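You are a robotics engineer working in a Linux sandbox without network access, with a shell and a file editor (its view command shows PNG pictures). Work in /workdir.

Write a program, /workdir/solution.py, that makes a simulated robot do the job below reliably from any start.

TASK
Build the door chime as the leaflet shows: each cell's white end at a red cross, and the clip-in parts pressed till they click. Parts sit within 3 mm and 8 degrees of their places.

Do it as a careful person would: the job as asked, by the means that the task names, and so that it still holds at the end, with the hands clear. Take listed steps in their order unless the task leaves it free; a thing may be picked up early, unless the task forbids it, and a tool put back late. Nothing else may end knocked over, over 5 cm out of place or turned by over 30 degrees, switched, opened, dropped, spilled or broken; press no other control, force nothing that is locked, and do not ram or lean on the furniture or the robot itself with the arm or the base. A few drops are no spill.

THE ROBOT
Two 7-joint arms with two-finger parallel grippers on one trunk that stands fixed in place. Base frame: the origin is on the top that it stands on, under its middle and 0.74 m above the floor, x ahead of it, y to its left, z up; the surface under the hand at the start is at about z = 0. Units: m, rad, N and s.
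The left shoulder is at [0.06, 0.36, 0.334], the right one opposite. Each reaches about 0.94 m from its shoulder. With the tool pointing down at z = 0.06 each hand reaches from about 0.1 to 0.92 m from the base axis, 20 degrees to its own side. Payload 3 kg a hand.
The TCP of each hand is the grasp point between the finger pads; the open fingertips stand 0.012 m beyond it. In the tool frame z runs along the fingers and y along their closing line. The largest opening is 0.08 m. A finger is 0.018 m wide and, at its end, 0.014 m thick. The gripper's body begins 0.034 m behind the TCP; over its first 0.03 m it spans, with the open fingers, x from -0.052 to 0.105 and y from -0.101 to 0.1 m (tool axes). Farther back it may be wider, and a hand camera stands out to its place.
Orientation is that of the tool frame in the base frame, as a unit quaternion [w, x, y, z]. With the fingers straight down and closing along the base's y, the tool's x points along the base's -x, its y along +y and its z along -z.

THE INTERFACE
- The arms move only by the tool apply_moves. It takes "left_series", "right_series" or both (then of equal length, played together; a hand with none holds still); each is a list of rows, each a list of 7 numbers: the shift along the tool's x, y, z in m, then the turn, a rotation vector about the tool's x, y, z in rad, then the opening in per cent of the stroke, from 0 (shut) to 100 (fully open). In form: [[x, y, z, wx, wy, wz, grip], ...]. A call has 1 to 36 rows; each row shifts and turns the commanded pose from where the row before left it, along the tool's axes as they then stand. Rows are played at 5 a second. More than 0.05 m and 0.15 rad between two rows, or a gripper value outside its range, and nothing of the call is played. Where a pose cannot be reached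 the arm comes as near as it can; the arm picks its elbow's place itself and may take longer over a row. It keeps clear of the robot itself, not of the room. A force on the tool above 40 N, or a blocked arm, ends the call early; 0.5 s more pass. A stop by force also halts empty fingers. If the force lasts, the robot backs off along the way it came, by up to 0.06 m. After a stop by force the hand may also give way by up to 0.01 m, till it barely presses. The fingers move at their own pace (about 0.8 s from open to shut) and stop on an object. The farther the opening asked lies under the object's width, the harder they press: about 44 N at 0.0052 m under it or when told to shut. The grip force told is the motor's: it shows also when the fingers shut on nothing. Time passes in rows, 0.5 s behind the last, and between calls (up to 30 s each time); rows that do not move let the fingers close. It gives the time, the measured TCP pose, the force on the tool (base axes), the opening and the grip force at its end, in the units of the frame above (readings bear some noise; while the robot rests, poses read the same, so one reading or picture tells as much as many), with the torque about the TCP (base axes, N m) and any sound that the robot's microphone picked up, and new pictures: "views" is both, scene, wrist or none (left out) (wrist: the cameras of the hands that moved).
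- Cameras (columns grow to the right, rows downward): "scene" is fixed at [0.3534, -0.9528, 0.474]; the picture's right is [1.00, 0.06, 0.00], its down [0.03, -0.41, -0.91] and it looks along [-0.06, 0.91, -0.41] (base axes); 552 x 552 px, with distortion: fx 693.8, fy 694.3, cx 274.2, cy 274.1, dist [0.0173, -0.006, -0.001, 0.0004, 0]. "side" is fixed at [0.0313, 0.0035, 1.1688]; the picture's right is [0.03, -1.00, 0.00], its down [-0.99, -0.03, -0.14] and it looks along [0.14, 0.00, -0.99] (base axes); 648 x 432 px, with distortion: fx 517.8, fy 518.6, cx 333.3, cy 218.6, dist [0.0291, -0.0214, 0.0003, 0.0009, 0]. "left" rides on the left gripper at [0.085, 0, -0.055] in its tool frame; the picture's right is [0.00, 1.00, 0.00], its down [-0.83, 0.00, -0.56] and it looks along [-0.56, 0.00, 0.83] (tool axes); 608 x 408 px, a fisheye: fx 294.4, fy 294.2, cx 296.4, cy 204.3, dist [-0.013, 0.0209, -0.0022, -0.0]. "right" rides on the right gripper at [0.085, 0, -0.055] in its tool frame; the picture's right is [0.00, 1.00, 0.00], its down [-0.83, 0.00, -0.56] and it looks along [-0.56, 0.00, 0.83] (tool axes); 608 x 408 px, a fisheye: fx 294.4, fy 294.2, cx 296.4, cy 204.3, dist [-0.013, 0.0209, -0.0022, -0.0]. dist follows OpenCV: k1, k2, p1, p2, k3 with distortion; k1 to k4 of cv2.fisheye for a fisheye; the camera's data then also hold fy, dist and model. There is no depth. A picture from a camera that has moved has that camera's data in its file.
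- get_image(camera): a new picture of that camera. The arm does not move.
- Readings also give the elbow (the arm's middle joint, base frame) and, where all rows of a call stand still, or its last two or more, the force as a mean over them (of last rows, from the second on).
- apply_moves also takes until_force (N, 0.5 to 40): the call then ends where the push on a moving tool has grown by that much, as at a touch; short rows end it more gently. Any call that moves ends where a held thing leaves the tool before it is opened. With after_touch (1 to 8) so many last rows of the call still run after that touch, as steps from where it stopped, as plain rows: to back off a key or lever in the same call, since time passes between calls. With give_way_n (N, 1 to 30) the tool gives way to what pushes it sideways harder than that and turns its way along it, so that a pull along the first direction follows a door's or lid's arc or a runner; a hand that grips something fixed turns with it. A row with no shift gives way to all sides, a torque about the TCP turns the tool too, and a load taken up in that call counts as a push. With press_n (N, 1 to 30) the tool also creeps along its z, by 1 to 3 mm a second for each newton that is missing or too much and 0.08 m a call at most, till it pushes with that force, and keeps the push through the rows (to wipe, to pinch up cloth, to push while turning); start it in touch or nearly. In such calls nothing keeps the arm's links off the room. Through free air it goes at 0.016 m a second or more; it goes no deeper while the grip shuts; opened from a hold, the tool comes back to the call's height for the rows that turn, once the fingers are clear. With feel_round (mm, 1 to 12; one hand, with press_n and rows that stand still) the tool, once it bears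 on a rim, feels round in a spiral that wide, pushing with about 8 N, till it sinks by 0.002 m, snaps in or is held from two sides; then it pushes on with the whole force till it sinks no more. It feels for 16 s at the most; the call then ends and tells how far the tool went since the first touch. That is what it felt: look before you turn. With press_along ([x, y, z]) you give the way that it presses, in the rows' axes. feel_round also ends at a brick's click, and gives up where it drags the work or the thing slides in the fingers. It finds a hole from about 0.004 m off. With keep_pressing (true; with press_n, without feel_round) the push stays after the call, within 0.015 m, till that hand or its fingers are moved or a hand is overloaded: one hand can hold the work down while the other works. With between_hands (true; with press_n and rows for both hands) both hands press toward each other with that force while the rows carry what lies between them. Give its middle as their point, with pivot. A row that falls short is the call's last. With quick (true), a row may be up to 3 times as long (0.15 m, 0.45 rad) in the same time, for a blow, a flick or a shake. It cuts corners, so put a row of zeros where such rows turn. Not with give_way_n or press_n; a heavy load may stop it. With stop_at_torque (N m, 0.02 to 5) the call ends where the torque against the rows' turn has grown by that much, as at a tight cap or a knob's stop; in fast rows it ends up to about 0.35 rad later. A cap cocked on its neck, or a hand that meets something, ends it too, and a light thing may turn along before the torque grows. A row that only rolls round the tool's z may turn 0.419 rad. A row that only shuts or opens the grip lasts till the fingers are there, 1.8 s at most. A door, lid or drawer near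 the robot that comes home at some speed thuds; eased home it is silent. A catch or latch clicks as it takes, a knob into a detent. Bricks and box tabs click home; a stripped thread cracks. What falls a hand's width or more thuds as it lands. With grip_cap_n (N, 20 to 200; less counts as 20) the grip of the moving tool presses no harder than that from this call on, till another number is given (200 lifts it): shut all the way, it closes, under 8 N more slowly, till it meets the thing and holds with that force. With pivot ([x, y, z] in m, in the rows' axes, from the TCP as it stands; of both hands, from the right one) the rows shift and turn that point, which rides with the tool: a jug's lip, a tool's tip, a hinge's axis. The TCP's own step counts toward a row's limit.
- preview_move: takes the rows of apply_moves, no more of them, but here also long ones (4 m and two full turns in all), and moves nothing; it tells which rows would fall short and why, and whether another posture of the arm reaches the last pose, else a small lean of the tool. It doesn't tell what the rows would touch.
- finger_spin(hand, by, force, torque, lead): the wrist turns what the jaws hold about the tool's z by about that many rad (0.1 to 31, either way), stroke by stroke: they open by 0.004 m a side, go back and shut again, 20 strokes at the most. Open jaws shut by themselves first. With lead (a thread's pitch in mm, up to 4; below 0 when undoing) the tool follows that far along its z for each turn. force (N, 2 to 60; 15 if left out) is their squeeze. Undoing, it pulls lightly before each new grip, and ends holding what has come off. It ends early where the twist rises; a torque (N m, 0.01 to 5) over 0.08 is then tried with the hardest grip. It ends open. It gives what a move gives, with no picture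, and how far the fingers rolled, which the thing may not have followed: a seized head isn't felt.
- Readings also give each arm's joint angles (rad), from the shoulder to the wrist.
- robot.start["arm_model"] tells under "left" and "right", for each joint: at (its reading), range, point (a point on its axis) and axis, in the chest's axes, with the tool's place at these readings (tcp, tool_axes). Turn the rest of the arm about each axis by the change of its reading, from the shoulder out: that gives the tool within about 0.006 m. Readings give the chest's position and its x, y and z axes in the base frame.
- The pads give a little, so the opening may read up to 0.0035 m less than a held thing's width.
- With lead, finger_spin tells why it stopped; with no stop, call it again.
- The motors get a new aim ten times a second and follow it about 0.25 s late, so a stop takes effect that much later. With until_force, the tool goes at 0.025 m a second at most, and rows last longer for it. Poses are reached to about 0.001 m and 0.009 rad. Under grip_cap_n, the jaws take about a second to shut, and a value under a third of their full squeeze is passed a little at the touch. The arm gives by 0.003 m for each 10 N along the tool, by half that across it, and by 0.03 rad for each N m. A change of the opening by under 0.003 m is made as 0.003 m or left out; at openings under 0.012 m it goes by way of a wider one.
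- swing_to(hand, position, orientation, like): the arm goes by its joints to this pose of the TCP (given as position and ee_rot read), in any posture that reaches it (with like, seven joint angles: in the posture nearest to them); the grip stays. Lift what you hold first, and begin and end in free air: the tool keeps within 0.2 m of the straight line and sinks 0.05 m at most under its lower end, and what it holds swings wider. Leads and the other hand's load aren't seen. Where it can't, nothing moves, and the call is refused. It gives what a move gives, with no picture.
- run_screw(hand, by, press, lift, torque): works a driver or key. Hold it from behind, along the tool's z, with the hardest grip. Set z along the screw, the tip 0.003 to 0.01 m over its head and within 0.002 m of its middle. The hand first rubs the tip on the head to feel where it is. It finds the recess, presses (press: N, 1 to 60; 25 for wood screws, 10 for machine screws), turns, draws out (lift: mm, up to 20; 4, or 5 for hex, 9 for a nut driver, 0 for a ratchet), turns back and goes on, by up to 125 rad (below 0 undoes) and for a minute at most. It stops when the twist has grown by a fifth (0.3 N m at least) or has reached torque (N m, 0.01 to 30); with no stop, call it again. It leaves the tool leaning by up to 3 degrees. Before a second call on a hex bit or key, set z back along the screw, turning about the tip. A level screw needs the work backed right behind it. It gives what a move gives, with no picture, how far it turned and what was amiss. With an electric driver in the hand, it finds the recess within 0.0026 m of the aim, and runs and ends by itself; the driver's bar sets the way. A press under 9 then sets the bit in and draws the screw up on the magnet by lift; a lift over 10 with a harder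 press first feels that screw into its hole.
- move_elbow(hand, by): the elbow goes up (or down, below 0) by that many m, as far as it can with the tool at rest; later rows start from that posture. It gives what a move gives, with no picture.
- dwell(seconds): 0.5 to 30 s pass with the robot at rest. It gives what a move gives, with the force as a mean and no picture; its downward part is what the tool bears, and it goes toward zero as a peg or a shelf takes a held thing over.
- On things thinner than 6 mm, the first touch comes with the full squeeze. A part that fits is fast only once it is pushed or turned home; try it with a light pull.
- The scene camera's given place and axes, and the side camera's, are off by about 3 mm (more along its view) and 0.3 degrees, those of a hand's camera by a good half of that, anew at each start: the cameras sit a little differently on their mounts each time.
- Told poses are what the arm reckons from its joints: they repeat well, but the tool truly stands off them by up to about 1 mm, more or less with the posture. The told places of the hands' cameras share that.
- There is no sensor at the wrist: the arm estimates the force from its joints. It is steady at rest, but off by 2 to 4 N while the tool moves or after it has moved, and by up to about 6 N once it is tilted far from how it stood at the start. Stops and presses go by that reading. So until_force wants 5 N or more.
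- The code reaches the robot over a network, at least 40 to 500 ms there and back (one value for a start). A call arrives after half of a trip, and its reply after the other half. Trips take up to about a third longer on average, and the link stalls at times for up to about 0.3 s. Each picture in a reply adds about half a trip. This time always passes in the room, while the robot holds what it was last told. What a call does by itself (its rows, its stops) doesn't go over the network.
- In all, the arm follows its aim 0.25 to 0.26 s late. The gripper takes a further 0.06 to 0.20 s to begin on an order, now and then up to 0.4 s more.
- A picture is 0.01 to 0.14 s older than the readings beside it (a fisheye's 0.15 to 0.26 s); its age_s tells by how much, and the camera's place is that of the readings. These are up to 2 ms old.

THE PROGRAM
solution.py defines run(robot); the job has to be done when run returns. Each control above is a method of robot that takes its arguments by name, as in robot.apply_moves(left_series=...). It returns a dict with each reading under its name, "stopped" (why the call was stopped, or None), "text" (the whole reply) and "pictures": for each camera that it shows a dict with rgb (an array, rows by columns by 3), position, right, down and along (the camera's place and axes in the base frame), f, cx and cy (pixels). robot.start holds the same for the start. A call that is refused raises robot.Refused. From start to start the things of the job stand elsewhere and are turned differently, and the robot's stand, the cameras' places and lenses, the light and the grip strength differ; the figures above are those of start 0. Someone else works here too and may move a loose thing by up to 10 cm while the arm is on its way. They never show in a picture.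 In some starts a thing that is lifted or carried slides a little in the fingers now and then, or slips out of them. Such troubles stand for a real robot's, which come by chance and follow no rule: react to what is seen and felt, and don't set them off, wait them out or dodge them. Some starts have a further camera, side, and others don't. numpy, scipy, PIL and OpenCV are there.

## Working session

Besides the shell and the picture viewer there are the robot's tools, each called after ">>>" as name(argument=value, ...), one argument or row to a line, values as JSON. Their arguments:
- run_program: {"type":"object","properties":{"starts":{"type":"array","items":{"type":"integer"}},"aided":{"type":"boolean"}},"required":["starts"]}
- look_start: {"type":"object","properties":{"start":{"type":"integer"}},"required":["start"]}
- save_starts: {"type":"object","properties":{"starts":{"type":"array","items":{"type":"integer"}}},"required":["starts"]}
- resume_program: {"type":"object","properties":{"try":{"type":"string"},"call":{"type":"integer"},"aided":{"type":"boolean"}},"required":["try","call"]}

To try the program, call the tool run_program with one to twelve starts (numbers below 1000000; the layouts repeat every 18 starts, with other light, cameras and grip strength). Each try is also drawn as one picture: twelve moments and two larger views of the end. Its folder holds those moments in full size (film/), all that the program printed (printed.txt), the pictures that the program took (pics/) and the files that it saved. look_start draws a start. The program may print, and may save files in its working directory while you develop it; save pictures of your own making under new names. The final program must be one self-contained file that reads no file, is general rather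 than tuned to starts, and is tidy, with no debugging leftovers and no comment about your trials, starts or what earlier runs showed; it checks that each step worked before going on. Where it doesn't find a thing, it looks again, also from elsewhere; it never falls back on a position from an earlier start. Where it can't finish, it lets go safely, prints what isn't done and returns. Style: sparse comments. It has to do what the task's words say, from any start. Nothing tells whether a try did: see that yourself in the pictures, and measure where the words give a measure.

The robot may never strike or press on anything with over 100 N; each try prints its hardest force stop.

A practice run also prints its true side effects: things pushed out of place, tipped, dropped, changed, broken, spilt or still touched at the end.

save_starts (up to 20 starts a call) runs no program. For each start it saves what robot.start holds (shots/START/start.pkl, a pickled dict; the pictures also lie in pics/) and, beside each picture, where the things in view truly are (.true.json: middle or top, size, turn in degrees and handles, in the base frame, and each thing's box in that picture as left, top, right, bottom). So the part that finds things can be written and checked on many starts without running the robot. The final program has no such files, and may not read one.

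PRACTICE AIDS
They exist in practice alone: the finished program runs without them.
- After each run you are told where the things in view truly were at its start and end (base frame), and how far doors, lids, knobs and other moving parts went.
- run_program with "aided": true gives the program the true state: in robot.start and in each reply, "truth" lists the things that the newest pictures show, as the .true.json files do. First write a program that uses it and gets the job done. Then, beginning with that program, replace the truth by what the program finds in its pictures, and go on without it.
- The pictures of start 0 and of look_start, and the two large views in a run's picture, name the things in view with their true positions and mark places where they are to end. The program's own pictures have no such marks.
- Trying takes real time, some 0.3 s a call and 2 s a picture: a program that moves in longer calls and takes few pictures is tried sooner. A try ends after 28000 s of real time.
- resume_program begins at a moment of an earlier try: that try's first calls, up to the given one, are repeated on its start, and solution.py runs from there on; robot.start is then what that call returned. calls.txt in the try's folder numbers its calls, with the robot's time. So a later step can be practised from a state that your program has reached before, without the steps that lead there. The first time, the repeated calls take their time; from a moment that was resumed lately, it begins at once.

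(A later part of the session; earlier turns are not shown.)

```bash
cd /workdir && cat src/j_work.py | head -330
```

```text
# ---------------------------------------------------------------- looking about

CLOSE = ((0.16, 0), (0.21, 0), (0.2, 25), (0.2, -20), (0.22, 50), (0.28, 0), (0.3, 30), (0.3, 55), (0.3, -20), (0.42, 20))
WIDE = ((0.3, 25), (0.3, 0), (0.3, 55), (0.42, 20), (0.45, 0), (0.4, -10))
ACROSS = ((0.22, 0), (0.22, 50), (0.28, 0), (0.3, 55), (0.24, 35), (0.24, -20), (0.3, 20), (0.42, 20))
OVERVIEW = ((0.57, 0.47, 0.46, 10), (0.28, 0.47, 0.41, 34), (0.28, 0.15, 0.41, 34), (0.57, 0.15, 0.46, 10))
NEARLY_STILL = (3 * MM, 3 * MM, 0.5 * MM, FIXED, FIXED, 0.02)


def aimed(point, distance, lean, yaw):
    """The tool's pose at which its camera looks at a point from that distance."""
    axes = yawed(yaw, rot(lean * DEG * EY) @ DOWN)
    return frame(point - axes @ (CAMERA[:3, 3] + distance * CAMERA[:3, 2]), axes)


def heading(tool):
    return np.arctan2(-tool[0, 1], tool[1, 1])


def levelled(kind, pose, like):
    """The pose, lying as flat and as high as the other one."""
    up = up_axis(like)
    axes = Rotation.align_vectors([like[:3, :3] @ up], [pose[:3, :3] @ up])[0].as_matrix() @ pose[:3, :3]
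    return frame(np.r_[apply(pose, kind.centre)[:2], apply(like, kind.centre)[2]] - axes @ kind.centre, axes)


class Scout(Bench):
    """Takes the cameras about and keeps the bench up to date."""

    def park(self, arm):
        if not arm.parked():
            arm.swing_clear(self.room(arm), [arm.parking])

    def allows(self, arm, tool):
        """Whether the robot would let the tool go to a pose close to its body, and above it."""
        self.park(self.other(arm))
        return all("no clear posture" not in arm.preview([shifted(tool, height * EZ)]) for height in (0, RISE))

    def go(self, arm, goal, rise=0.0):
        self.park(self.other(arm))
        return arm.travel(self.room(arm), goal, rise)

    def look(self, point, stances=CLOSE, unlike=(), arms=None, across=None):
        """A view of a point from one of the stances (distance, lean), from another side than the given views.

        across: the frame of a bar, across whose length the camera is to look."""
        def fresh(tool, view):
            if across is not None:
                return np.linalg.norm(np.cross(sight_plane(tool @ CAMERA, across), sight_plane(view.pose, across))) > 0.42
            return gap(tool, view.tool)[1] > 1.0 and (len(unlike) > 1 or abs(np.sin(heading(tool) - heading(view.tool))) > 0.6)

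        def outlooks():
            hand = hand_boxes(0.08)
            turns = (0, 30, -30, 60, -60, 90, -90, 135, -135, 180) if across is None else (0, 180, 30, -30, 150, -150, 55, -55, 125, -125)
            for (distance, lean), arm in itertools.product(stances, arms or self.arms_for(point)):
                room, away = self.room(arm, planning=True), point - arm.chain.base[:3, 3]
                handy = np.arctan2(away[1], away[0]) if arm.parked() else heading(arm.pose)
                handy = handy if across is None else heading(across) + np.pi * (np.floor((handy - heading(across)) / np.pi) + 0.5)
                for turn in np.radians(turns):
                    tool = aimed(point, distance, lean, handy + turn)
                    if (all(fresh(tool, view) for view in unlike) and room.tool_gaps(tool[None], hand)[0] > 0.02
                            and entries(room, tool, 0.0, hand, easy=True)):
                        yield arm, tool
                        break
        for arm, tool in itertools.islice(outlooks(), 3):
            with contextlib.suppress(Trouble):
                arm.opening = 0.08
                return self.go(arm, tool)
        raise Trouble("no camera can be brought there")

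    def overview(self, arm, shift):
        """Views of this arm's half of the table from high up."""
        views, side = [], np.sign(arm.chain.base[1, 3])
        for x, y, distance, lean in OVERVIEW:
            with contextlib.suppress(Trouble):
                views.append(self.go(arm, aimed(np.array([x, side * y, 0]) + shift, distance, lean, 0)))
        return views

    def survey(self):
        for arm in self.arms:
            arm.draw_back()
        taken = {arm: [] for arm in self.arms[::-1]}
        for shift in ((0, 0, 0), (-0.04, 0.12, 0), (-0.04, -0.12, 0)):
            for arm in taken:
                taken[arm] += self.overview(arm, shift)
            views = sum(taken.values(), [])
            self.plate, self.leaflet = (find_plate(views), find_leaflet(views)) if views else (None, None)
            if self.plate is not None and self.leaflet is not None:
                break
        else:
            raise Trouble("the back plate or the leaflet is not to be seen")
        for arm in self.arms:
            self.tune(arm)
            for view in taken[arm]:
                view.mount = arm.mount
        leaflet = find_leaflet(views)
        self.leaflet = self.leaflet if leaflet is None else leaflet
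        self.chart_table(views)

    def tune(self, arm):
        """Finds how the camera really sits on this hand."""
        views = []
        for _ in range(3):
            with contextlib.suppress(Trouble):
                views.append(self.look(self.plate[:3, 3], ((0.2, 0), (0.24, 15), (0.28, 0), (0.3, 30)), views, [arm]))
        if len(views) > 1:
            arm.mount, self.plate = calibrate(views, self.plate, self.scene()[1:])

    def follow_plate(self, view, far=False):
        """The plate lies loose on its mat, so it is measured anew, with the parts that sit in it."""
        riders = [(kind.shape, seat) for kind, seat in self.seated if kind not in BARS]
        others = self.scene()[1 + len(riders):]
        for attempt in range(2 + far):
            pose = self.plate if attempt < 2 else find_moved_plate(view, self.plate)
            sigma, reaches = (ON_TABLE, (24, 12, 6, 3, 2)) if attempt else (NEARLY_STILL, (5, 3, 2))
            for _ in range(4):
                last, (pose, quality) = pose, fit([view], PLATE, pose, others, sigma, reaches, riders=riders)
                if gap(last, pose)[0] < MM:
                    break
            note('plate', step_between(self.plate, pose), quality)
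            if quality > 0.4:
                self.plate = frame((*pose[:2, 3], PLATE_TOP), yawed(np.arctan2(pose[1, 0], pose[0, 0])))
                return
        raise Trouble("the back plate is not where it was")

    def look_again(self, place):
        """Takes in what has changed round a place where something went wrong."""
        view = self.look(place * [1, 1, 0], WIDE)
        if np.linalg.norm((place - self.plate[:3, 3])[:2]) < 0.13:
            self.follow_plate(view, far=True)
        self.notice([view], anything=True)

    def search(self, kind, near):
        """Looks for a part: round where it was last seen, then at unknown small things, then all over the table."""
        ring = [near + 0.13 * np.array([np.cos(angle), np.sin(angle), 0]) for angle in YAWS[::4]]
        looks = [(near, WIDE), (near, CLOSE)] + [(place, WIDE) for place in ring]
        looks += [(boxes.centres[0] * [1, 1, 0], CLOSE) for boxes in self.clutter if boxes.halves.max() < 0.06 and self.clearances(boxes.centres)[0] > 0]
        looks += [(self.plate[:3, 3] + (x, y, 0), WIDE) for y in (0, 0.28, 0.52, -0.28, -0.52) for x in (-0.13, 0.08, 0.3)]
        views = []
        for place, stances in looks:
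            with contextlib.suppress(Trouble):
                views.append(self.look(place, stances, views[-1:] if stances is CLOSE else ()))
                self.notice(views[-1:])
                if kind in BARS:
                    self.notice_fallen_bar(views[-1], kind, place)
            if kind not in self.missing():
                return
        self.refuted = []
        raise Trouble(f"no {kind.name} is to be seen")

    def locate(self, view, part):
        """Measures a part that lies about where it was seen last; tells whether it is there."""
        kind = part.kind
        if part.on_edge:
            chart = Chart(part.pose @ inverse(under_top(kind)), 0.125, 0.25 * MM)
            quality, top = find_top([view], kind, chart, np.arange(-3, 3.1, 0.25), self.scene(part), np.abs(chart.offsets[..., 1]) < 0.016)
            pose, found = top @ under_top(kind), quality > 0.3
        else:
            pose, quality = fit([view], kind.shape, part.pose, self.scene(part), ON_TABLE if part.fallen else part.sigma, (8, 4, 2))
            found = quality > 0.5
        note('locate', step_between(part.pose, pose), quality)
        if found:
            part.pose = pose
        return found or part.fallen

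    def inspect_bar(self, part):
        """Measures a bar: in one view if it stands as it stood, else in several views across it. Tells whether it is there."""
        if part.on_edge and part.sigma is ON_TABLE and self.locate(self.look(part.centre, CLOSE[2:]), part):
            return True
        kind, scene, views = part.kind, self.scene(part), []
        best = (0.3, levelled_about(part.centre, part.pose[:3, 0]))
        with contextlib.suppress(Trouble):
            while len(views) < 2 or (len(views) < 4 and best[0] > 0.4):
                views.append(self.look(best[1][:3, 3], ACROSS, views[-2:], across=best[1]))
                best = max(best, spot_bar(views[-1], kind, best[1][:3, 3], scene, self.worth_a_look), key=lambda option: option[0])
                note('bar', best[0], best[1][:3, 3], heading(best[1]) / DEG)
                pose = bar_pose(views, kind, best[1], scene) if len(views) > 1 else None
                if pose is not None:
                    part.pose, part.sigma = pose, ASKEW
                    note('bar pose', part.centre, np.arctan2(*part.pose[1::-1, 0]) / DEG, part.pose[2, 0] / DEG, part.pose[2, 2])
                    return True
        return False

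    def inspect(self, part):
        """Makes sure how a part lies, or forgets it."""
        views, place, seen = [], part.centre, False
        if part.kind in BARS:
            part.checked = part.checked or self.inspect_bar(part)
        while len(views) < 3 and not part.checked and part in self.loose and part.kind not in BARS:
            try:
                views.append(self.look(place, CLOSE, views))
            except Trouble:
                break
            self.notice(views[-1:])
            self.loose = [other for other in self.loose if part not in self.loose or not part.overlaps(other)]
            sighting = self.recognise(views, part.kind.paint, place, part) if part in self.loose else None
            note('inspect', part.kind.name, sighting and (sighting.kind.name, up_axis(sighting.pose), sighting.quality, sighting.match, sighting.lead, sighting.sigma is ASKEW))
            if sighting:
                part.kind, part.pose, part.sigma, seen = sighting.kind, sighting.pose, sighting.sigma, True
                part.checked, place = sighting.lead > 0.04 and len(views) > (sighting.sigma is ASKEW), part.centre
        part.checked |= seen and part in self.loose
        if part.checked:
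            self.clutter = [boxes for boxes in self.clutter if boxes.distances(part.centre[None]).min() > 0]
        else:
            self.loose = [other for other in self.loose if other is not part]
            self.last_seen[part.kind] = place
            self.refuted.append(place)
            raise Trouble(f"the {part.kind.name} is not where it was")


# ---------------------------------------------------------------- the work

IN_FINGERS = (2 * MM, 0.5 * MM, FIXED, FIXED, FIXED, 0.004)
PUSHES = (15, 26, 37, 40)
NEARLY_HOME, ON_RIM = 2.5 * MM, 4.5 * MM
RETRIES = np.array([(0, 0, 0), (0, 0, 0), (0, -0.7, 0), (0, 0.7, 0), (0, -1.3, 0), (0, 1.3, 0), (-1.4, 0, 0), (1.4, 0, 0)]) * MM


class Builder(Scout):
    """Picks, puts and presses."""

    def pick(self, arm, part, grip, exactly=False):
        arm.opening, planned = grip.opening, part.pose
        self.last_aim = (arm, planned @ grip.pose)
        view = self.go(arm, planned @ grip.pose, part.headroom(planned @ grip.pose))
        part.checked = False
        if not self.locate(view, part) or np.dot(gap(planned, part.pose), (1, 0.04)) > 8 * MM:
            raise Trouble(f"the {part.kind.name} is not where it was")
        goal = part.pose @ grip.pose
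        to_table = goal[2, 3] < FINGERTIP + MM
        arm.lower(shifted(goal, 4 * MM * EZ * to_table))
        if to_table and gap(arm.pose, goal)[0] < 6.5 * MM:
            arm.glide(line(arm.pose, goal, 0.5 * MM))
        note('at part', step_between(goal, arm.pose))
        if gap(arm.pose, goal)[0] > (4 if to_table else 2.5) * MM:
            raise Trouble(f"the fingers met something on their way to the {part.kind.name}")
        arm.opening, look = 0.0, exactly and part.kind not in BARS
        reply = arm.play([arm.pose], look)
        note('width', arm.width - grip.width)
        widest = grip.width + 2 * MM if self.on_plate(part.centre) else grip.span + 1.5 * MM
        if reply["stopped"] or not grip.least < arm.width < widest:
            arm.rise(part.headroom(arm.pose), grip.opening)
            raise Trouble(f"the fingers did not get the {part.kind.name}")
        self.loose.remove(part)
        arm.held, part.jammed = part, False
        hold = inverse(part.pose) @ arm.pose
        part.in_hand = part.shown = inverse(squared(part.kind, hold, grip.across) if arm.width < grip.width + 2 * MM else hold)
        if look:
            self.check_hold(part, arm.view(reply), 2 * MM)
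        if arm.play(line(arm.pose, shifted(arm.pose, RISE * EZ), 0.03, ease=True))["stopped"]:
            if self.still_holds(arm):
                arm.lower(goal)
                self.let_go(arm, grip.opening)
            raise Trouble(f"the {part.kind.name} did not come along")

    def check_hold(self, part, view, play):
        """Makes sure that the held part shows between the pads where it showed last."""
        pose, quality = fit([view], part.kind.shape, view.tool @ part.in_hand, self.scene(part), IN_FINGERS, (8, 4, 2), view.tool[:3, :3])
        last, part.shown = part.shown, inverse(view.tool) @ pose
        note('hold', step_between(last, part.shown), quality)
        if quality < 0.45 - 0.1 * part.setbacks or gap(last, part.shown)[0] > play + 0.5 * MM * part.setbacks:
            raise Trouble(f"the {part.kind.name} has slid in the fingers")

    def let_go(self, arm, opening, look=False):
        part, arm.held = arm.held, None
        part.pose = arm.pose @ part.in_hand
        self.loose.append(part)
        return arm.rise(part.headroom(arm.pose), opening, look)

    def carry(self, arm, pose):
        """Brings the held part over a pose, and gives the view there."""
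        self.last_aim = (arm, pose @ inverse(arm.held.in_hand))
        return self.go(arm, self.last_aim[1], RISE)

    def put(self, arm, pose, opening):
        part = arm.held
        self.carry(arm, pose)
        goal = pose @ inverse(part.in_hand)
        arm.lower(goal)
        note('put', step_between(goal, arm.pose))
        as_planned = arm.pose[2, 3] - goal[2, 3] < 3 * MM
        if arm.pose[2, 3] - goal[2, 3] > 12 * MM or (part.on_edge and not as_planned):
            raise Trouble(f"the {part.kind.name} met something on its way down")
        self.let_go(arm, opening)
        part.pose, part.sigma, part.checked = levelled(part.kind, part.pose, pose), ON_TABLE, as_planned and not part.fallen

    def hand_over(self, giver, move):
        """The move's arm takes a bar by its faces out of the hand that holds it by its edges."""
        taker, part, kind, side = move.arm, giver.held, giver.held.kind, np.sign(giver.chain.base[1, 3])
        self.park(taker)
        giver.swing_clear(self.room(giver), [giver.offering])
        hold = frame((0.035, 0, kind.centre[2] - kind.seat_height))
        tool = giver.pose @ frame(apply(part.in_hand, kind.centre), np.c_[-EX, side * EZ, side * EY]) @ hold
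        taker.opening = 0.03
        taker.travel(self.room(taker), tool @ frame(-0.08 * EZ))
        taker.play(line(taker.pose, tool, 0.005), until_force=10)
        note('taker', step_between(tool, taker.pose))
        if gap(taker.pose, tool)[0] < 2.5 * MM:
            taker.opening = 0.0
            taker.play([taker.pose])
        note('taker', taker.width, giver.width)
        if not 0.5 * MM < taker.width < 5 * MM:
            taker.leave(0.03)
            raise Trouble(f"the {kind.name} did not pass from hand to hand")
        giver.held, taker.held = None, part
        part.in_hand, part.sigma = inverse(frame(kind.centre, move.grip.pose[:3, :3]) @ hold), ASKEW
        giver.leave(0.05)

    def push(self, arm, kind, home, forces, limit):
        """Pushes down ever harder till the part clicks, is down, or proves to stand higher than the limit.

        home: the tool's pose once all is in. Tells how far above that the tool is."""
        arm.clicked = False
        for force in forces:
            depth = force / 2500
            arm.lower(shifted(home, -depth * EZ), force, depth + 7 * MM if force < PUSHES[-1] else 0.0)
            height = arm.pose[2, 3] - home[2, 3]
            note('push', force, step_between(home, arm.pose), arm.clicked)
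            if arm.clicked or not (-3 if kind.clips else 1.2) * MM < height < limit:
                break
        return 0.0 if arm.clicked else height

    def ease_in(self, arm, home, forces):
        """Pushes the held part home, and works it to and fro where it stands on a rim. Tells how far above home it is."""
        kind, across = arm.held.kind, home[:3, 1]
        ways, highest_rim = ([across], 20 * MM) if kind is CELL else ([across, np.cross(across, EZ)], 11 * MM)
        height = self.push(arm, kind, home, forces, NEARLY_HOME)
        for _ in range(2):
```

```bash
cd /workdir && cat src/j_work.py | tail -n +331
```

```text
            if NEARLY_HOME < height < highest_rim:
                low = shifted(home, (height - 3 * MM) * EZ)
                arm.play([low, low] + [shifted(low, side * 2.5 * MM * way) for way in ways for side in (1, 1, -1, -1, 0, 0)], until_force=30)
                note('wiggle', step_between(home, arm.pose), arm.clicked)
                height = 0.0 if arm.clicked else self.push(arm, kind, home, forces, NEARLY_HOME)
        return height

    def insert(self, arm, move):
        """Takes the held part down into its seat; tells how far above home it is then."""
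        part, kind = arm.held, arm.held.kind
        view = self.carry(arm, shifted(move.pose, kind.let_go * EZ))
        for offset in RETRIES:
            if kind not in BARS:
                self.check_hold(part, view, MM)
            self.follow_plate(view)
            home = self.plate @ move.seat @ inverse(part.in_hand) @ frame(offset)
            if kind.let_go:
                arm.lower(shifted(home, kind.let_go * EZ), 7, 6 * MM)
                note('bar down', step_between(home, arm.pose))
                height = arm.pose[2, 3] - home[2, 3]
            else:
                height = self.ease_in(arm, home, PUSHES[:1 if move.seat[2, 2] < 0.999 else 3])
            if height < max(ON_RIM, kind.let_go + 3 * MM):
                return height
            view = arm.rise(0.02, look=True)
        raise Trouble(f"the {kind.name} does not go into its place")

    def reach_in(self, tools):
        """Brings shut fingers over one of the tool poses, which are in the plate's frame; gives the arm, and that pose in the room."""
        def approaches():
            hand = hand_boxes(0.0)
            for arm in self.arms_for(self.plate[:3, 3]):
                room = self.room(arm, planning=True)
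                for tool in sorted(tools, key=lambda tool: gap(arm.pose, self.plate @ tool)[1]):
                    near = shifted(self.plate @ tool, 3 * MM * EZ)
                    if room.tool_gaps(near[None], hand)[0] > 0.5 * MM and entries(room, near, 0.03, hand):
                        yield arm, tool, near
        for arm, tool, near in itertools.islice(approaches(), 5):
            arm.opening = 0.0
            try:
                view = self.go(arm, near, 0.03)
            except Trouble:
                continue
            self.follow_plate(view)
            return arm, self.plate @ tool
        raise Trouble("no hand gets at the part in the plate")

    def press(self, kind, spot):
        """Presses on a part's top with shut fingers; tells how far above home it is then."""
        arm, tool = self.reach_in([spot @ frame((kind.top + FINGERTIP) * EZ, yawed(yaw, DOWN)) for yaw in YAWS[::3]])
        height = self.push(arm, kind, tool, PUSHES[:3 + kind.clips], ON_RIM + MM * kind.clips)
        arm.rise(0.03)
        return height

    def nudge(self, kind, seat, side):
        """Pushes one end of a bar, which lies on its stop, back to where it belongs."""
        beyond = (side * (kind.body[0] + 0.024), 0, kind.top - 5 * MM + FINGERTIP)
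        arm, tool = self.reach_in([seat @ frame(beyond, yawed(yaw, DOWN)) for yaw in (0, np.pi)])
        arm.lower(tool)
        start = arm.pose
        arm.play(line(start, shifted(tool, -0.0147 * side * (self.plate @ seat)[:3, 0]), 0.002), until_force=7)
        note('nudge', side, step_between(tool, start), step_between(tool, arm.pose))
        arm.glide(line(arm.pose, start))
        arm.rise(0.03)

    def press_home(self, kind, seat):
        """Presses a part, or a bar at both mounts; tells how far from home it is at worst."""
        if kind not in BARS:
            return self.press(kind, seat)
        for _ in range(3):
            heights = {side: self.press(kind, seat @ frame(side * 0.047 * EX)) for side in (1, -1)}
            if max(heights.values()) < NEARLY_HOME:
                break
            self.nudge(kind, seat, max(heights, key=heights.get))
        return max(heights.values(), key=abs)

    def settle(self, part, place, home=False):
        """Counts a part that stands in its seat as fitted, once it is pressed home."""
        seat = min((place @ twin for twin in part.kind.twins), key=lambda seat: gap(self.plate @ seat, part.pose)[1])
        self.loose.remove(part)
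        self.seated.append((part.kind, seat))
        height = 0.0
        try:
            height = 0.0 if home else self.press_home(part.kind, seat)
            if abs(height) > NEARLY_HOME:
                raise Trouble(f"the {part.kind.name} is not home")
        except Trouble:
            self.seated.pop()
            self.loose.append(part)
            part.pose, part.sigma = self.plate @ seat, ASKEW
            part.checked = part.kind in BARS and height > -NEARLY_HOME and part.setbacks < 3
            part.jammed = height > NEARLY_HOME and not part.checked
            raise

    def in_seat(self, part, place):
        pose, play = self.plate @ place, (15 if part.kind in BARS else 3) * MM
        offset = (part.centre - apply(pose, part.kind.centre)) * [1, 1, 0.5]
        return np.linalg.norm(offset) < play and turn_between(part.kind, pose, part.pose) < 8 * DEG

    def set_down(self, arm):
        """Puts what the hand holds on the table; if that can't be done well, as gently as it can."""
        part, opening = arm.held, min(arm.width + 0.012, 0.08)
        now = arm.pose @ part.in_hand
        places = Planner(self, part).puts(arm, arm.pose, inverse(part.in_hand), opening, up_axis(now))
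        back = [part.pose @ frame(aside * MM * EY) for aside in ((0, 1.5, -1.5, 3, -3) if part.on_edge else (0,))]
        for pose in itertools.chain(back * (part.sigma is ON_TABLE), itertools.islice(places, 0, 30, 12)):
            with contextlib.suppress(Trouble):
                return self.put(arm, pose, opening)
            if not self.still_holds(arm):
                return None
            arm.back_off(self.room(arm), EZ, RISE)
        spot = self.spots(self.room(arm), now[:3, 3])[0]
        with contextlib.suppress(Trouble):
            low = arm.boxes()[1].carried(arm.pose[None]).lowest().min()
            self.go(arm, shifted(arm.pose, (spot - now[:3, 3]) * [1, 1, 0] + (3 * MM - low) * EZ), RISE)
        arm.lower(shifted(arm.pose, -arm.boxes()[1].carried(arm.pose[None]).lowest().min() * EZ))
        return self.let_go(arm, opening)

    def still_holds(self, arm):
        if arm.held and arm.width < (0.1 if arm.held.kind in BARS else 5) * MM:
            self.last_seen[arm.held.kind], arm.held = arm.pose[:3, 3] * [1, 1, 0], None
        return arm.held is not None

    def free_hands(self):
        """After a trouble: gets each hand off whatever it touches, and empties it."""
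        for arm in self.arms:
            if not arm.parked() or arm.held:
                arm.play([arm.pose])
                self.still_holds(arm)
                if arm.pose[2, 3] < 0.09:
                    arm.rise(RISE)
                if self.still_holds(arm):
                    part = arm.held
                    self.set_down(arm)
                    part.checked = False

    def make_room(self, part, place):
        """Takes another part that lies close to that place out of the way."""
        for other in sorted(self.loose, key=lambda other: other.distance(place)):
            if other is not part and other.kind not in BARS and other.distance(place) < 0.1:
                other.checked = False
                self.inspect(other)
                planner = Planner(self, other)
                planner.spots = [spot for spot in planner.spots if np.linalg.norm(spot - place) > 0.16]
                move = planner.aside()
                if move:
                    self.pick(move.arm, other, move.grip)
                    return self.put(move.arm, move.pose, move.grip.opening)
        part.checked = False
        raise Trouble(f"no way to bring the {part.kind.name} to its place")

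    def choose(self, kind, place):
        """The handiest part of that kind, or one that may have been taken for another; failing that, it searches."""
        def candidates():
            return [part for part in self.loose if part.kind is kind or (part.kind.paint == kind.paint and not part.checked)]
        if not candidates() or (kind in self.missing() and kind in self.last_seen):
            try:
                self.search(kind, self.last_seen.setdefault(kind, self.plate[:3, 3]))
            finally:
                del self.last_seen[kind]
        return min(candidates(), key=lambda part: (
            part.kind is not kind, not self.in_seat(part, place), part.setbacks // 3, not part.checked,
            min(arm.strain(part.centre) + 0.3 * arm.parked() for arm in self.arms)))

    def plan(self, part, place, shunned):
        """The part's next move; where there is none, room is made for one."""
        for avoided, easy in [(shunned, True), (shunned, False), ((), False)][:2 + bool(shunned)]:
            planner = Planner(self, part, avoided, easy)
            move = planner.toward(place)
            if move:
                return move
        return self.make_room(part, part.centre if planner.last_moves else (self.plate @ place)[:3, 3])

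    def advance(self, kind, place, shunned):
        """Makes one move toward a step of the leaflet; tells whether the step is done."""
        part = self.choose(kind, place)
        part.setbacks += 1
        self.inspect(part)
        if part.kind is not kind:
            return False
        if self.in_seat(part, place) and not part.jammed:
            self.settle(part, place)
            return True
        beside = [other.kind for other in self.loose if other.distance(part.centre) < (0.04 if part.on_edge else 0.07)]
        if kind is LONG_BAR and SHORT_BAR in beside and part.setbacks % 2:
            self.install(*STEPS[-1])  # The leaflet leaves the order of the bars free.
            return False
        move = self.plan(part, place, shunned)
        if move is None:
            return False
        note('move', kind.name, move.arm.side, part.centre, up_axis(part.pose), '->', move.pose[:3, 3], up_axis(move.pose), move.seat is not None, move.then is not None)
        self.pick(move.arm, part, move.grip, exactly=move.seat is not None)
        if move.then:
            self.hand_over(move.arm, move.then)
            move = move.then
        if move.seat is None:
            self.put(move.arm, move.pose, move.grip.opening)
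            self.put_downs.append(part.centre)
        else:
            height = self.insert(move.arm, move)
            view = self.let_go(move.arm, move.grip.width + 4 * MM, look=kind is CELL)
            if view and not (self.locate(view, part) and self.in_seat(part, place)):
                raise Trouble("the cell does not lie as it should")
            self.settle(part, place, move.arm.clicked if kind.clips else abs(height) < 1.2 * MM)
        part.setbacks -= 1
        return move.seat is not None

    def install(self, kind, place):
        shunned, troubles, self.refuted, self.put_downs = [], 0, [], []
        for _ in range(40):
            self.last_aim = None
            try:
                if self.advance(kind, place, shunned):
                    return
            except Trouble as trouble:
                print(f"{trouble}; trying again")
                troubles += 1
                if troubles > 14:
                    raise
                aim = self.last_aim
                shunned += [aim] if aim else []
                with contextlib.suppress(Trouble):
                    self.free_hands()
                    if aim and kind not in self.missing():
                        self.look_again(aim[1][:3, 3])
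        raise Trouble(f"the {kind.name} does not get to its place")

    def steps_left(self):
        return [(kind, place) for kind, place in STEPS if all(gap(place, seat)[0] > MM for _, seat in self.seated)]

    def withdraw(self):
        with contextlib.suppress(Trouble):
            self.free_hands()
        for arm in self.arms:
            with contextlib.suppress(Trouble):
                self.park(arm)


def run(robot):
    builder = Builder(robot)
    try:
        builder.survey()
        while builder.steps_left():
            builder.install(*builder.steps_left()[0])
        print("The door chime is built.")
    except Trouble as trouble:
        left = ", ".join(kind.name for kind, _ in builder.steps_left())
        print(f"Stopped, as {trouble}. Not fitted: {left}.")
    builder.withdraw()
```

```bash
cd /workdir && cat src/f_move.py src/e_room.py
```

```text
# ---------------------------------------------------------------- moving an arm

BERTH = 0.028
HOME = np.array([0, -0.45, 0, -2.35, 0, 1.9, 0])
# The right arm's postures when it is out of the way, and when it holds a bar out to the other arm.
PARKING, OFFERING = (-0.9, -0.45, 0, -2.2, 0, 1.75, 0), (0.71, -0.28, 0.08, -2.65, 1.48, 2.55, -0.44)


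class Trouble(Exception):
    """A step did not go as planned."""


def line(start, end, step=0.015, turn=0.07, extra_roll=0.0, bulge=(0, 0, 0), ease=False):
    """Poses from start (left out) to end; the roll about the tool's z may go the long way round."""
    *_, z, w = Rotation.from_matrix(start[:3, :3].T @ end[:3, :3]).as_quat(canonical=True)
    roll = 2 * np.arctan2(z, w) + extra_roll
    lean = Rotation.from_matrix(start[:3, :3].T @ end[:3, :3] @ rot(-roll * EZ)).as_rotvec()
    shift = end[:3, 3] - start[:3, 3]
    length = max((np.linalg.norm(shift) + 4 * np.linalg.norm(bulge)) / step, np.hypot(np.linalg.norm(lean), roll) / turn)
    count = int(length * (1.6 if ease else 1)) + 1
    shares = np.arange(1, count + 1) / count
    if ease:
        shares = (1 - np.cos(np.pi * shares)) / 2
    poses = np.tile(np.eye(4), (count, 1, 1))
    poses[:, :3, :3] = start[:3, :3] @ rot(np.outer(shares, lean)) @ rot(np.outer(shares, roll * EZ))
    poses[:, :3, 3] = start[:3, 3] + np.outer(shares, shift) + np.outer(4 * shares * (1 - shares), bulge)
    return poses


def trace(room, starts, poses, hand, jump=0.3):
    """Follows the poses from each posture, as the robot's controller does; tells how many poses each one gets through."""
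    chain, angles, path = room.chain, starts, []
    for pose in poses:
        angles = chain.follow(angles, pose)
        path.append(angles)
    path = np.stack(path, 1)
    slack = np.minimum(room.slack, chain.slack(starts) - 0.01)[:, None]
    least = np.minimum(0, room.arm_gaps(starts, hand) - MM)[:, None].repeat(len(poses), 1)
    fine = (chain.slack(path) > slack) & (np.abs(np.diff(path, axis=1, prepend=starts[:, None])).max(2) < jump)
    fine = np.logical_and.accumulate(fine, 1)
    if fine.any():
        fine[fine] = np.all(room.arm_gaps(path[fine], hand) > least[fine], 1)
    return path, np.logical_and.accumulate(fine, 1).sum(1)


def way_clear(room, start, way, length, boxes):
    """Poses along that way, as far as the boxes touch nothing and end no more hemmed in than they began."""
    poses = line(start, shifted(start, length * way))
    first, *gaps = room.tool_gaps(np.concatenate([start[None], poses]), boxes)
    gaps = np.array(gaps[:np.argmin(np.r_[gaps, -1] > min(0, first - MM))])
    return poses[:np.max(np.flatnonzero(gaps > min(0.025, first - MM)), initial=-1) + 1]


def way_into_open(chain, pose, elbow):
    """The direction and the length of a move after which the arm can swing."""
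    if way_out(pose)[2] == 1 and elbow < FOLDED + 0.04:
        return unit(chain.outward(pose[:3, 3]) + EZ), 0.13
    return way_out(pose), 0.09


def entries(room, goal, rise, hand, near=HOME, easy=False, every=3):
    """Postures in the open from which the arm can go to the rise above the goal, and straight down to it.

    easy: only such as are neither twisted nor close to the robot itself, and only if there are several."""
    chain = room.chain
    angles = chain.postures(goal)
    usual = np.abs(angles[:, 4]) < 1.8
    if angles[usual, 3].min(initial=0) < chain.low[3] + 0.05:  # Among these postures the arm would drift to its elbow's stop.
        angles = angles[~usual]
    angles = angles[(chain.slack(angles) > room.slack + 0.04) & ~(easy & (twist(angles) > 0))]
    if not len(angles) or (easy and hand.carried(goal[None]).gaps(TRUNK).min() < BERTH + 5 * MM):
        return []
    hover = shifted(goal, rise * EZ)
    upward = line(goal, hover)
    if room.tool_gaps(upward, hand).min() <= 0:
        return []
    poses = np.concatenate([upward, way_clear(room, hover, *way_into_open(chain, hover, angles[:, 3].min()), hand)])
    gaps = room.arm_gaps(angles, hand)
    costs = (np.abs(angles - near) + np.abs(angles - HOME) * [1, 0, 2, 0, 1, 0, 0.3]).sum(1)
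    costs -= 8 * np.minimum(chain.slack(angles), 0.3) + 80 * np.minimum(gaps, (0.04, 0.06)).sum(1)
    roomy = np.all(gaps > (6 * MM, BERTH), 1) & (twist(angles) <= 0)
    for chosen in [roomy, ~roomy & (gaps.min(1) > 0)][:2 - easy]:
        starts = angles[chosen][np.argsort(costs[chosen])[::every]]
        if len(starts):
            paths, counts = trace(room, starts, poses, hand, 0.15)
            enough = max(len(upward), counts.max() - 2)
            ends = [path[count - 1] for path, count in zip(paths, counts) if count >= enough]
            ends = [end for end in ends if end[3] > FOLDED and not (easy and twist(end) > 0)]
            if len(ends) > easy:
                return ends
    return []


def joint_route(room, start, goals, hand, load, random, direct=True):
    """Postures to swing through, found by growing trees from both ends."""
    chain, goals = room.chain, goals[::len(goals) // 6 + 1]
    ends = np.array([start, goals[0]])
    gaps = np.r_[room.tool_gaps(chain.links(ends)[:, 7], load).min(), room.arm_gaps(ends, hand).min(0)]
    margin, *least = np.min([(0.03, 0.01, BERTH + 0.01), 0.8 * gaps, gaps - 2 * MM], 0)
    ceiling = max(chain.links(ends)[:, 7, 2, 3].max() + 0.05, 0.65)

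    def free(first, second):
        path = np.linspace(first, second, int(np.abs(second - first).max() / 0.05) + 2)
        tools = chain.links(path)[:, 7]
        return tools[:, 2, 3].max() < ceiling and np.all(room.arm_gaps(path, hand) > least) and room.tool_gaps(tools, load).min() > margin

    for goal in goals[:3 * direct]:
        if free(start, goal):
            return [goal]
    trees = [[[start]], [[goal] for goal in goals]]
    for attempt in range(1000):
        side = attempt % 2
        branch = trees[side][int(random.random() ** 2 * len(trees[side]))]
        aim = np.where(random.random(7) < 0.5, HOME, trees[1 - side][0][0]) + random.normal(0, 0.4, 7)
        share = random.uniform(0, 0.7, 7) * (1 if attempt < 60 else random.uniform(0.1, 1))
        via = np.clip(branch[-1] + share * (aim - branch[-1]), chain.low + 0.1, chain.high - 0.1)
        via[3] = max(via[3], FOLDED)
        if not free(branch[-1], via):
            continue
        trees[side].append(branch + [via])
        for other in sorted(trees[1 - side], key=lambda other: np.abs(other[-1] - via).max())[:2]:
            if free(via, other[-1]):
                route = branch + [via] + other[::-1]
                return (route[::-1] if side else route)[1:]
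    return None


class Arm:
    """One arm: its readings, its camera, and moves that keep clear of a room."""

    def __init__(self, robot, side):
        self.robot, self.side = robot, side
        self.chain = Chain(side, robot.start["arm_model"][side])
        self.mount = CAMERA
        self.parking, self.offering = np.array([PARKING, OFFERING]) * np.resize((self.chain.signs[0], 1), 7)
        self.opening, self.held, self.clicked = 0.08, None, False
        self.random = np.random.default_rng(0)
        self.take(robot.start)

    def take(self, reply):
        def reading(name):
            return np.array(reply[f"{self.side}_{name}"], float)
        self.pose = frame(reading("position"), Rotation.from_quat(np.roll(reading("ee_rot"), -1)).as_matrix())
        self.angles, self.width = self.chain.angles(reading("joint angles")), float(reading("width"))
        heard = str(reply.get("heard"))
        self.clicked = (self.clicked or "snap" in heard or "click" in heard) and "pop" not in heard
        return reply

    def parked(self):
        return gap(self.pose, self.chain.links(self.parking)[7])[0] < 0.03

    def strain(self, places):
        return np.abs(np.linalg.norm(places[..., :2] - self.chain.base[:2, 3], axis=-1) - 0.43)

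    def boxes(self):
        """The hand, and the hand with what it holds."""
        hand = hand_boxes(max(self.width, self.opening))
        return hand, hand + Boxes.around(self.held.kind.shape.bounds, self.held.in_hand) if self.held else hand

    def series(self, poses):
        """The rows that take the tool through the poses."""
        grip = float(np.clip(self.opening / 0.08, 0, 1)) * 100
        steps = [step_between(np.eye(4), inverse(last) @ pose) for last, pose in zip([self.pose, *poses], poses)]
        return [[*step.round(6).tolist(), grip] for step in steps]

    def play(self, poses, look=False, **options):
        """Takes the tool through the poses, and stops where the robot stops it; look: with a picture at the end."""
        rows = self.series(list(poses) + look * [poses[-1]])
        for first in range(0, len(rows), 36):
            views = "wrist" if look and first + 36 >= len(rows) else "none"
            try:
                reply = self.take(self.robot.apply_moves(**{f"{self.side}_series": rows[first:first + 36]}, views=views, **options))
            except self.robot.Refused as refusal:
                raise Trouble(f"the {self.side} arm cannot make that move: {refusal}") from None
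            if reply["stopped"]:
                break
        return reply

    def glide(self, poses, look=False, **options):
        reply = self.play(poses, look, **options)
        if reply["stopped"]:
            raise Trouble(f"the {self.side} arm stopped: {reply['stopped']}")
        return self.view(reply) if look else None

    def view(self, reply):
        return View(reply["pictures"][self.side], self.pose, self.width, self.mount)

    def rise(self, height, opening=None, look=False):
        """Goes straight up, after the fingers have gone to that opening."""
        poses = list(line(self.pose, shifted(self.pose, height * EZ), 0.03, ease=True))
        if opening is not None:
            self.opening, poses = opening, [self.pose] + poses
        return self.glide(poses, look)

    def leave(self, opening):
        """Opens the fingers and draws them back along themselves."""
        self.opening = opening
        self.glide([self.pose, *line(self.pose, self.pose @ frame(-0.09 * EZ), 0.03, ease=True)])

    def draw_back(self):
        """Goes up and then toward the shoulder, away from whatever stands at the back of the table."""
        high = shifted(self.pose, max(0.36 - self.pose[2, 3], 0) * EZ)
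        inward = (self.chain.base[:3, 3] - high[:3, 3]) * [1, 1, 0]
        back = shifted(high, inward * np.clip((0.46 - high[0, 3]) / inward[0], 0, 1))
        self.glide([*line(self.pose, high, 0.03), *line(high, back, 0.04)])

    def swing(self, angles, stride=0.9):
        for posture in np.linspace(self.angles, angles, int(np.abs(angles - self.angles).max() / stride) + 2)[1:]:
            tool = self.chain.links(posture)[7]
            try:
                reply = self.take(self.robot.swing_to(
                    hand=self.side, position=tool[:3, 3].tolist(), like=self.chain.readings(posture),
                    orientation=np.roll(Rotation.from_matrix(tool[:3, :3]).as_quat(), 1).tolist()))
            except self.robot.Refused as refusal:
                note('   refused', self.side, self.angles.round(2).tolist(), posture.round(2).tolist(), refusal)
                return stride > 0.3 and self.swing(angles, stride / 2)
            if reply["stopped"]:
                raise Trouble(f"the {self.side} arm stopped: {reply['stopped']}")
        return True

    def preview(self, poses):
        """What the robot itself says about going through the poses."""
        try:
            return self.robot.preview_move(**{f"{self.side}_series": self.series(poses)})["text"]
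        except self.robot.Refused as refusal:
            return str(refusal)

    def straight_way(self, room, hover, goal):
        """Poses that lead to the hover without a change of posture, and leave the way down to the goal open."""
        hand, load = self.boxes()
        margin = min(0.015, 0.8 * room.tool_gaps(np.array([self.pose, hover]), load).min())
        outward = self.chain.outward((self.pose[:3, 3] + hover[:3, 3]) / 2)
        for step, up, out in ((0.045, 0, 0), (0.02, 0, 0), (0.045, 0.04, 0), (0.045, 0.1, 0.04), (0.045, 0.05, 0.12)):
            for extra_roll in (0, 2 * np.pi, -2 * np.pi):
                poses = line(self.pose, hover, step, 3.1 * step, extra_roll, up * EZ + out * outward, ease=True)
                if len(poses) > 68 or room.tool_gaps(poses, load).min() <= margin:
                    continue
                whole = np.concatenate([poses, line(hover, goal)])
                (path,), (count,) = trace(room, self.angles[None], whole, hand)
                if count < len(whole) or (twist(path).max() > 0.2 and gap(self.pose, hover)[0] > 0.11):
                    continue
                poses = poses if self.held and len(poses) < 36 else poses[::-2][::-1]
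                near_base = min(way_out(pose)[2] for pose in whole) < 1 or room.arm_gaps(path, hand)[:, 1].min() < BERTH
                if not near_base or "fall short" not in self.preview([*poses, goal]):
                    return poses
                note('   preview', self.preview([*poses, goal]))
        return None

    def back_off(self, room, way, length):
        """Goes that way as far as there is room, up to the length."""
        hand, load = self.boxes()
        poses = way_clear(room, self.pose, way, length, load)
        count = trace(room, self.angles[None], poses, hand)[1][0] if len(poses) > 1 else 0
        if count > 1:
            self.glide(line(self.pose, poses[count - 1], 0.03, ease=True))

    def swing_clear(self, room, goals):
        """Gets the tool into the open and swings to one of the postures; where the robot refuses that, by another route."""
        for level in (0.19, 0.3, 0.4, 0.4) if goals else ():
            way, length = way_into_open(self.chain, self.pose, self.angles[3])
            if way[2] < 1:
                self.back_off(room, way, length)
            self.back_off(room, EZ, np.clip(level - self.pose[2, 3], 0, 0.15))
            route = joint_route(room, self.angles, goals, *self.boxes(), self.random, direct=level < 0.4)
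            if route and all(self.swing(posture) for posture in route):
                return
        raise Trouble(f"no way for the {self.side} arm")

    def travel(self, room, goal, rise=0.0):
        """Goes to a pose the rise above the goal, in a posture from which the goal can be reached; gives the view there."""
        hover = shifted(goal, rise * EZ)
        for attempt in range(4):
            way = None if attempt else self.straight_way(room, hover, goal)
            if way is None:
                postures = entries(room, goal, rise, self.boxes()[0], self.angles, every=1)
                self.swing_clear(room, postures[attempt * len(postures) // 4:])
                way = self.straight_way(room, hover, goal)
            if way is not None:
                view = self.glide(way, look=True, quick=True)
                if np.dot(gap(self.pose, hover), (1, 0.2)) < 0.012:
                    return view
        raise Trouble(f"no way for the {self.side} arm")

    def lower(self, goal, force=7.0, slowly=0.0):
        """Goes over the goal and down to it, the last stretch slowly, unless it meets something."""
        height = self.pose[2, 3] - goal[2, 3]
        over, low = (shifted(goal, min(rest, height) * EZ) for rest in (max(height - 0.01, slowly), slowly))
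        stretches = [(self.pose, over, 0.005), (over, low, 0.005), (low, goal, 0.0017)]
        poses = [pose for start, end, step in stretches if max(gap(start, end)) > 1e-5 for pose in line(start, end, step, 0.03)]
        reply = self.play(poses or [goal], until_force=force)
        if self.held and "left the tool" in str(reply["stopped"]):
            raise Trouble(f"the {self.held.kind.name} has slipped out of the fingers")


# ---------------------------------------------------------------- keeping clear of things

class Boxes:
    """Oriented boxes: their centres, their axes (as rows) and their half sizes."""

    def __init__(self, centres, axes, halves):
        self.centres, self.axes, self.halves = centres, axes, halves

    @staticmethod
    def around(bounds, pose=np.eye(4), margin=0.0):
        bounds = np.array(bounds, float).reshape(-1, 2, 3)
        return Boxes(apply(pose, bounds.mean(1)), np.tile(pose[:3, :3].T, (len(bounds), 1, 1)), np.ptp(bounds, axis=1) / 2 + margin)

    def __add__(self, other):
        return Boxes(np.r_[self.centres, other.centres], np.r_[self.axes, other.axes], np.r_[self.halves, other.halves])

    def __getitem__(self, which):
        return Boxes(self.centres[which], self.axes[which], self.halves[which])

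    def carried(self, poses):
        """The boxes at each of the poses, one set after the other."""
        turns = poses[:, :3, :3].transpose(0, 2, 1)
        return Boxes((self.centres @ turns + poses[:, None, :3, 3]).reshape(-1, 3),
                     (self.axes @ turns[:, None]).reshape(-1, 3, 3), np.tile(self.halves, (len(poses), 1)))

    def distances(self, points):
        local = points @ self.axes.reshape(-1, 3).T - np.einsum("mij,mj->mi", self.axes, self.centres).ravel()
        return np.linalg.norm(np.maximum(np.abs(local).reshape(len(points), -1, 3) - self.halves, 0), axis=-1)

    def lowest(self, up=EZ):
        return self.centres @ up - np.sum(np.abs(self.axes @ up) * self.halves, 1)

    def gaps(self, other):
        """For each box, a lower bound on its distance from the other boxes, up to 4 cm."""
        gaps = np.full(len(self.centres), 0.04)
        near = other.distances(self.centres) - np.linalg.norm(self.halves, axis=1)[:, None] < 0.04
        mine, theirs = np.nonzero(near)
        a, b = self[mine], other[theirs]
        axes = np.concatenate([a.axes, b.axes, unit(np.cross(a.axes[:, :, None], b.axes[:, None]) + 1e-6).reshape(-1, 9, 3)], 1)
        reach = sum(np.abs(axes @ boxes.axes.transpose(0, 2, 1)) @ boxes.halves[..., None] for boxes in (a, b))
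        np.minimum.at(gaps, mine, (np.abs(axes @ (b.centres - a.centres)[..., None]) - reach).max(1)[:, 0])
        return gaps


@functools.lru_cache(64)
def hand_boxes(opening):
    half = opening / 2 / MM
    bounds = [((-30, -104, -105), (30, 104, -34)), ((-52, -18, -82), (0, 18, -44)),
              ((0, -20, -88), (75, 20, -55)), ((70, -22, -85), (99, 22, -49))]
    for side in (1, -1):
        for width, inner, outer, back, tip in ((9, 0, 14.2, 4, 12.3), (9.5, 0, 17, -3, 4), (11, 0, 22, -13, -3), (12, 3, 29, -34, -13)):
            bounds.append(((-width, side * (half + inner), back), (width, side * (half + outer), tip)))
    return Boxes.around(np.array(bounds) * MM)


# The arm as spheres: link (from the shoulder out), place on that link, radius.
SPHERES = np.array([
    (0, 0, -80, 0, 62), (0, 0, -30, 0, 62), (0, 0, 0, -120, 62), (0, 0, 0, -170, 62),
    (1, 0, 0, 30, 62), (1, 0, 0, 80, 62), (1, 0, -120, 0, 62), (1, 0, -170, 0, 62),
    (2, 0, 0, -60, 55), (2, 0, 0, -100, 62), (2, 80, 60, 0, 57), (2, 80, 20, 0, 57),
    (3, 0, 0, 20, 57), (3, 0, 0, 60, 57), (3, -80, 95, 0, 62), (3, -80, 60, 0, 57),
    (4, 0, 0, -220, 62), (4, 0, 50, -180, 52), (4, 0, 80, -130, 38), (4, 0, 88, -70, 38), (4, 0, 35, 0, 58), (4, 0, 75, 0, 58),
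    (5, 0, 0, 0, 60), (5, 85, 30, 0, 52), (5, 85, -10, 0, 52), (6, 0, 0, 75, 48), (6, 42, 42, 80, 28), (6, 42, -42, 80, 28)])
SPHERE_LINKS, RADII = SPHERES[:, 0], SPHERES[:, 4] * MM


def column(place, radius, height):
    spoke = Boxes.around([((-radius, -0.414 * radius, 0), (radius, 0.414 * radius, height))])
    return spoke.carried(np.array([frame(place, yawed(yaw)) for yaw in np.radians([0, 45, 90, 135])]))


TRUNK = Boxes.around([((-0.15, -0.028, 0.084), (0.066, 0.028, 0.1)), ((-0.025, -0.025, 0), (0.025, 0.025, 1.2))]
                     + [((-0.1, y - 0.095, 0), (0.075, y + 0.095, 0.06)) for y in (0.36, -0.36)])
TRUNK = sum([column((0.06, y, 0), *size) for y in (0.36, -0.36) for size in ((0.078, 0.06), (0.066, 0.14))], TRUNK + column((0, 0, 0), 0.047, 0.07))


def spheres(links):
    links = links[:, SPHERE_LINKS]
    return np.einsum("nsij,sj->nsi", links[..., :3, :3], SPHERES[:, 1:4] * MM) + links[..., :3, 3]


def way_out(pose):
    """The way in which a tool gets into the open: up, or away from an arm's base where it is close to one."""
    away = min((pose[:3, 3] - (0.06, y, pose[2, 3]) for y in (0.36, -0.36)), key=np.linalg.norm)
    return unit(unit(away) + 0.4 * EZ) if np.linalg.norm(away) < 0.23 and pose[2, 3] < 0.25 else EZ


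class Room:
    """What one arm has to keep clear of: small things in detail and in bulk, large things, and the other arm.

    A plan keeps more in hand than the move needs: slack at the joints' ends, and spare room round the links."""

    def __init__(self, chain, detail, bulk, large, other_links, planning):
        self.chain, self.other = chain, spheres(other_links[None])[0]
        self.slack, self.spare = (0.07, 0.01) if planning else (0.035, 0.006)
        large = large + TRUNK + hand_boxes(0.08)[:4].carried(other_links[None, 7])
        large = Boxes(large.centres, large.axes, large.halves + 5 * MM)
        self.detail, self.bulk = detail + large, bulk + large

    def tool_gaps(self, tools, boxes):
        boxes = boxes.carried(tools)
        return np.minimum(boxes.gaps(self.detail), boxes.lowest()).reshape(len(tools), -1).min(1)

    def arm_gaps(self, angles, hand):
        """For each posture, the spare room between the links and things, and between the arm and the robot itself."""
        links = self.chain.links(angles)
        centres, count = spheres(links), len(angles)
        outer, inner = SPHERE_LINKS >= 2, SPHERE_LINKS <= 1
        moving = centres[:, outer]
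        things = np.minimum(self.bulk.distances(moving.reshape(-1, 3)).min(1).reshape(count, -1), moving[..., 2]) - RADII[outer]
        other = np.linalg.norm(centres[:, 4:, None] - self.other, axis=-1) - RADII[4:, None] - RADII - 0.01
        own = np.linalg.norm(centres[:, -10:, None] - centres[:, None, inner], axis=-1) - RADII[-10:, None] - RADII[inner]
        around = np.concatenate([centres[:, inner], np.broadcast_to(self.other, centres.shape)], 1)
        local = (around - links[:, None, 7, :3, 3]) @ links[:, 7, :3, :3]
        tool = hand.distances(local.reshape(-1, 3)).min(1).reshape(count, -1) - np.r_[RADII[inner], RADII]
        robot = np.min([gaps.reshape(count, -1).min(1) for gaps in (other, own, tool)], 0)
        return np.c_[things.min(1), robot] - self.spare
```

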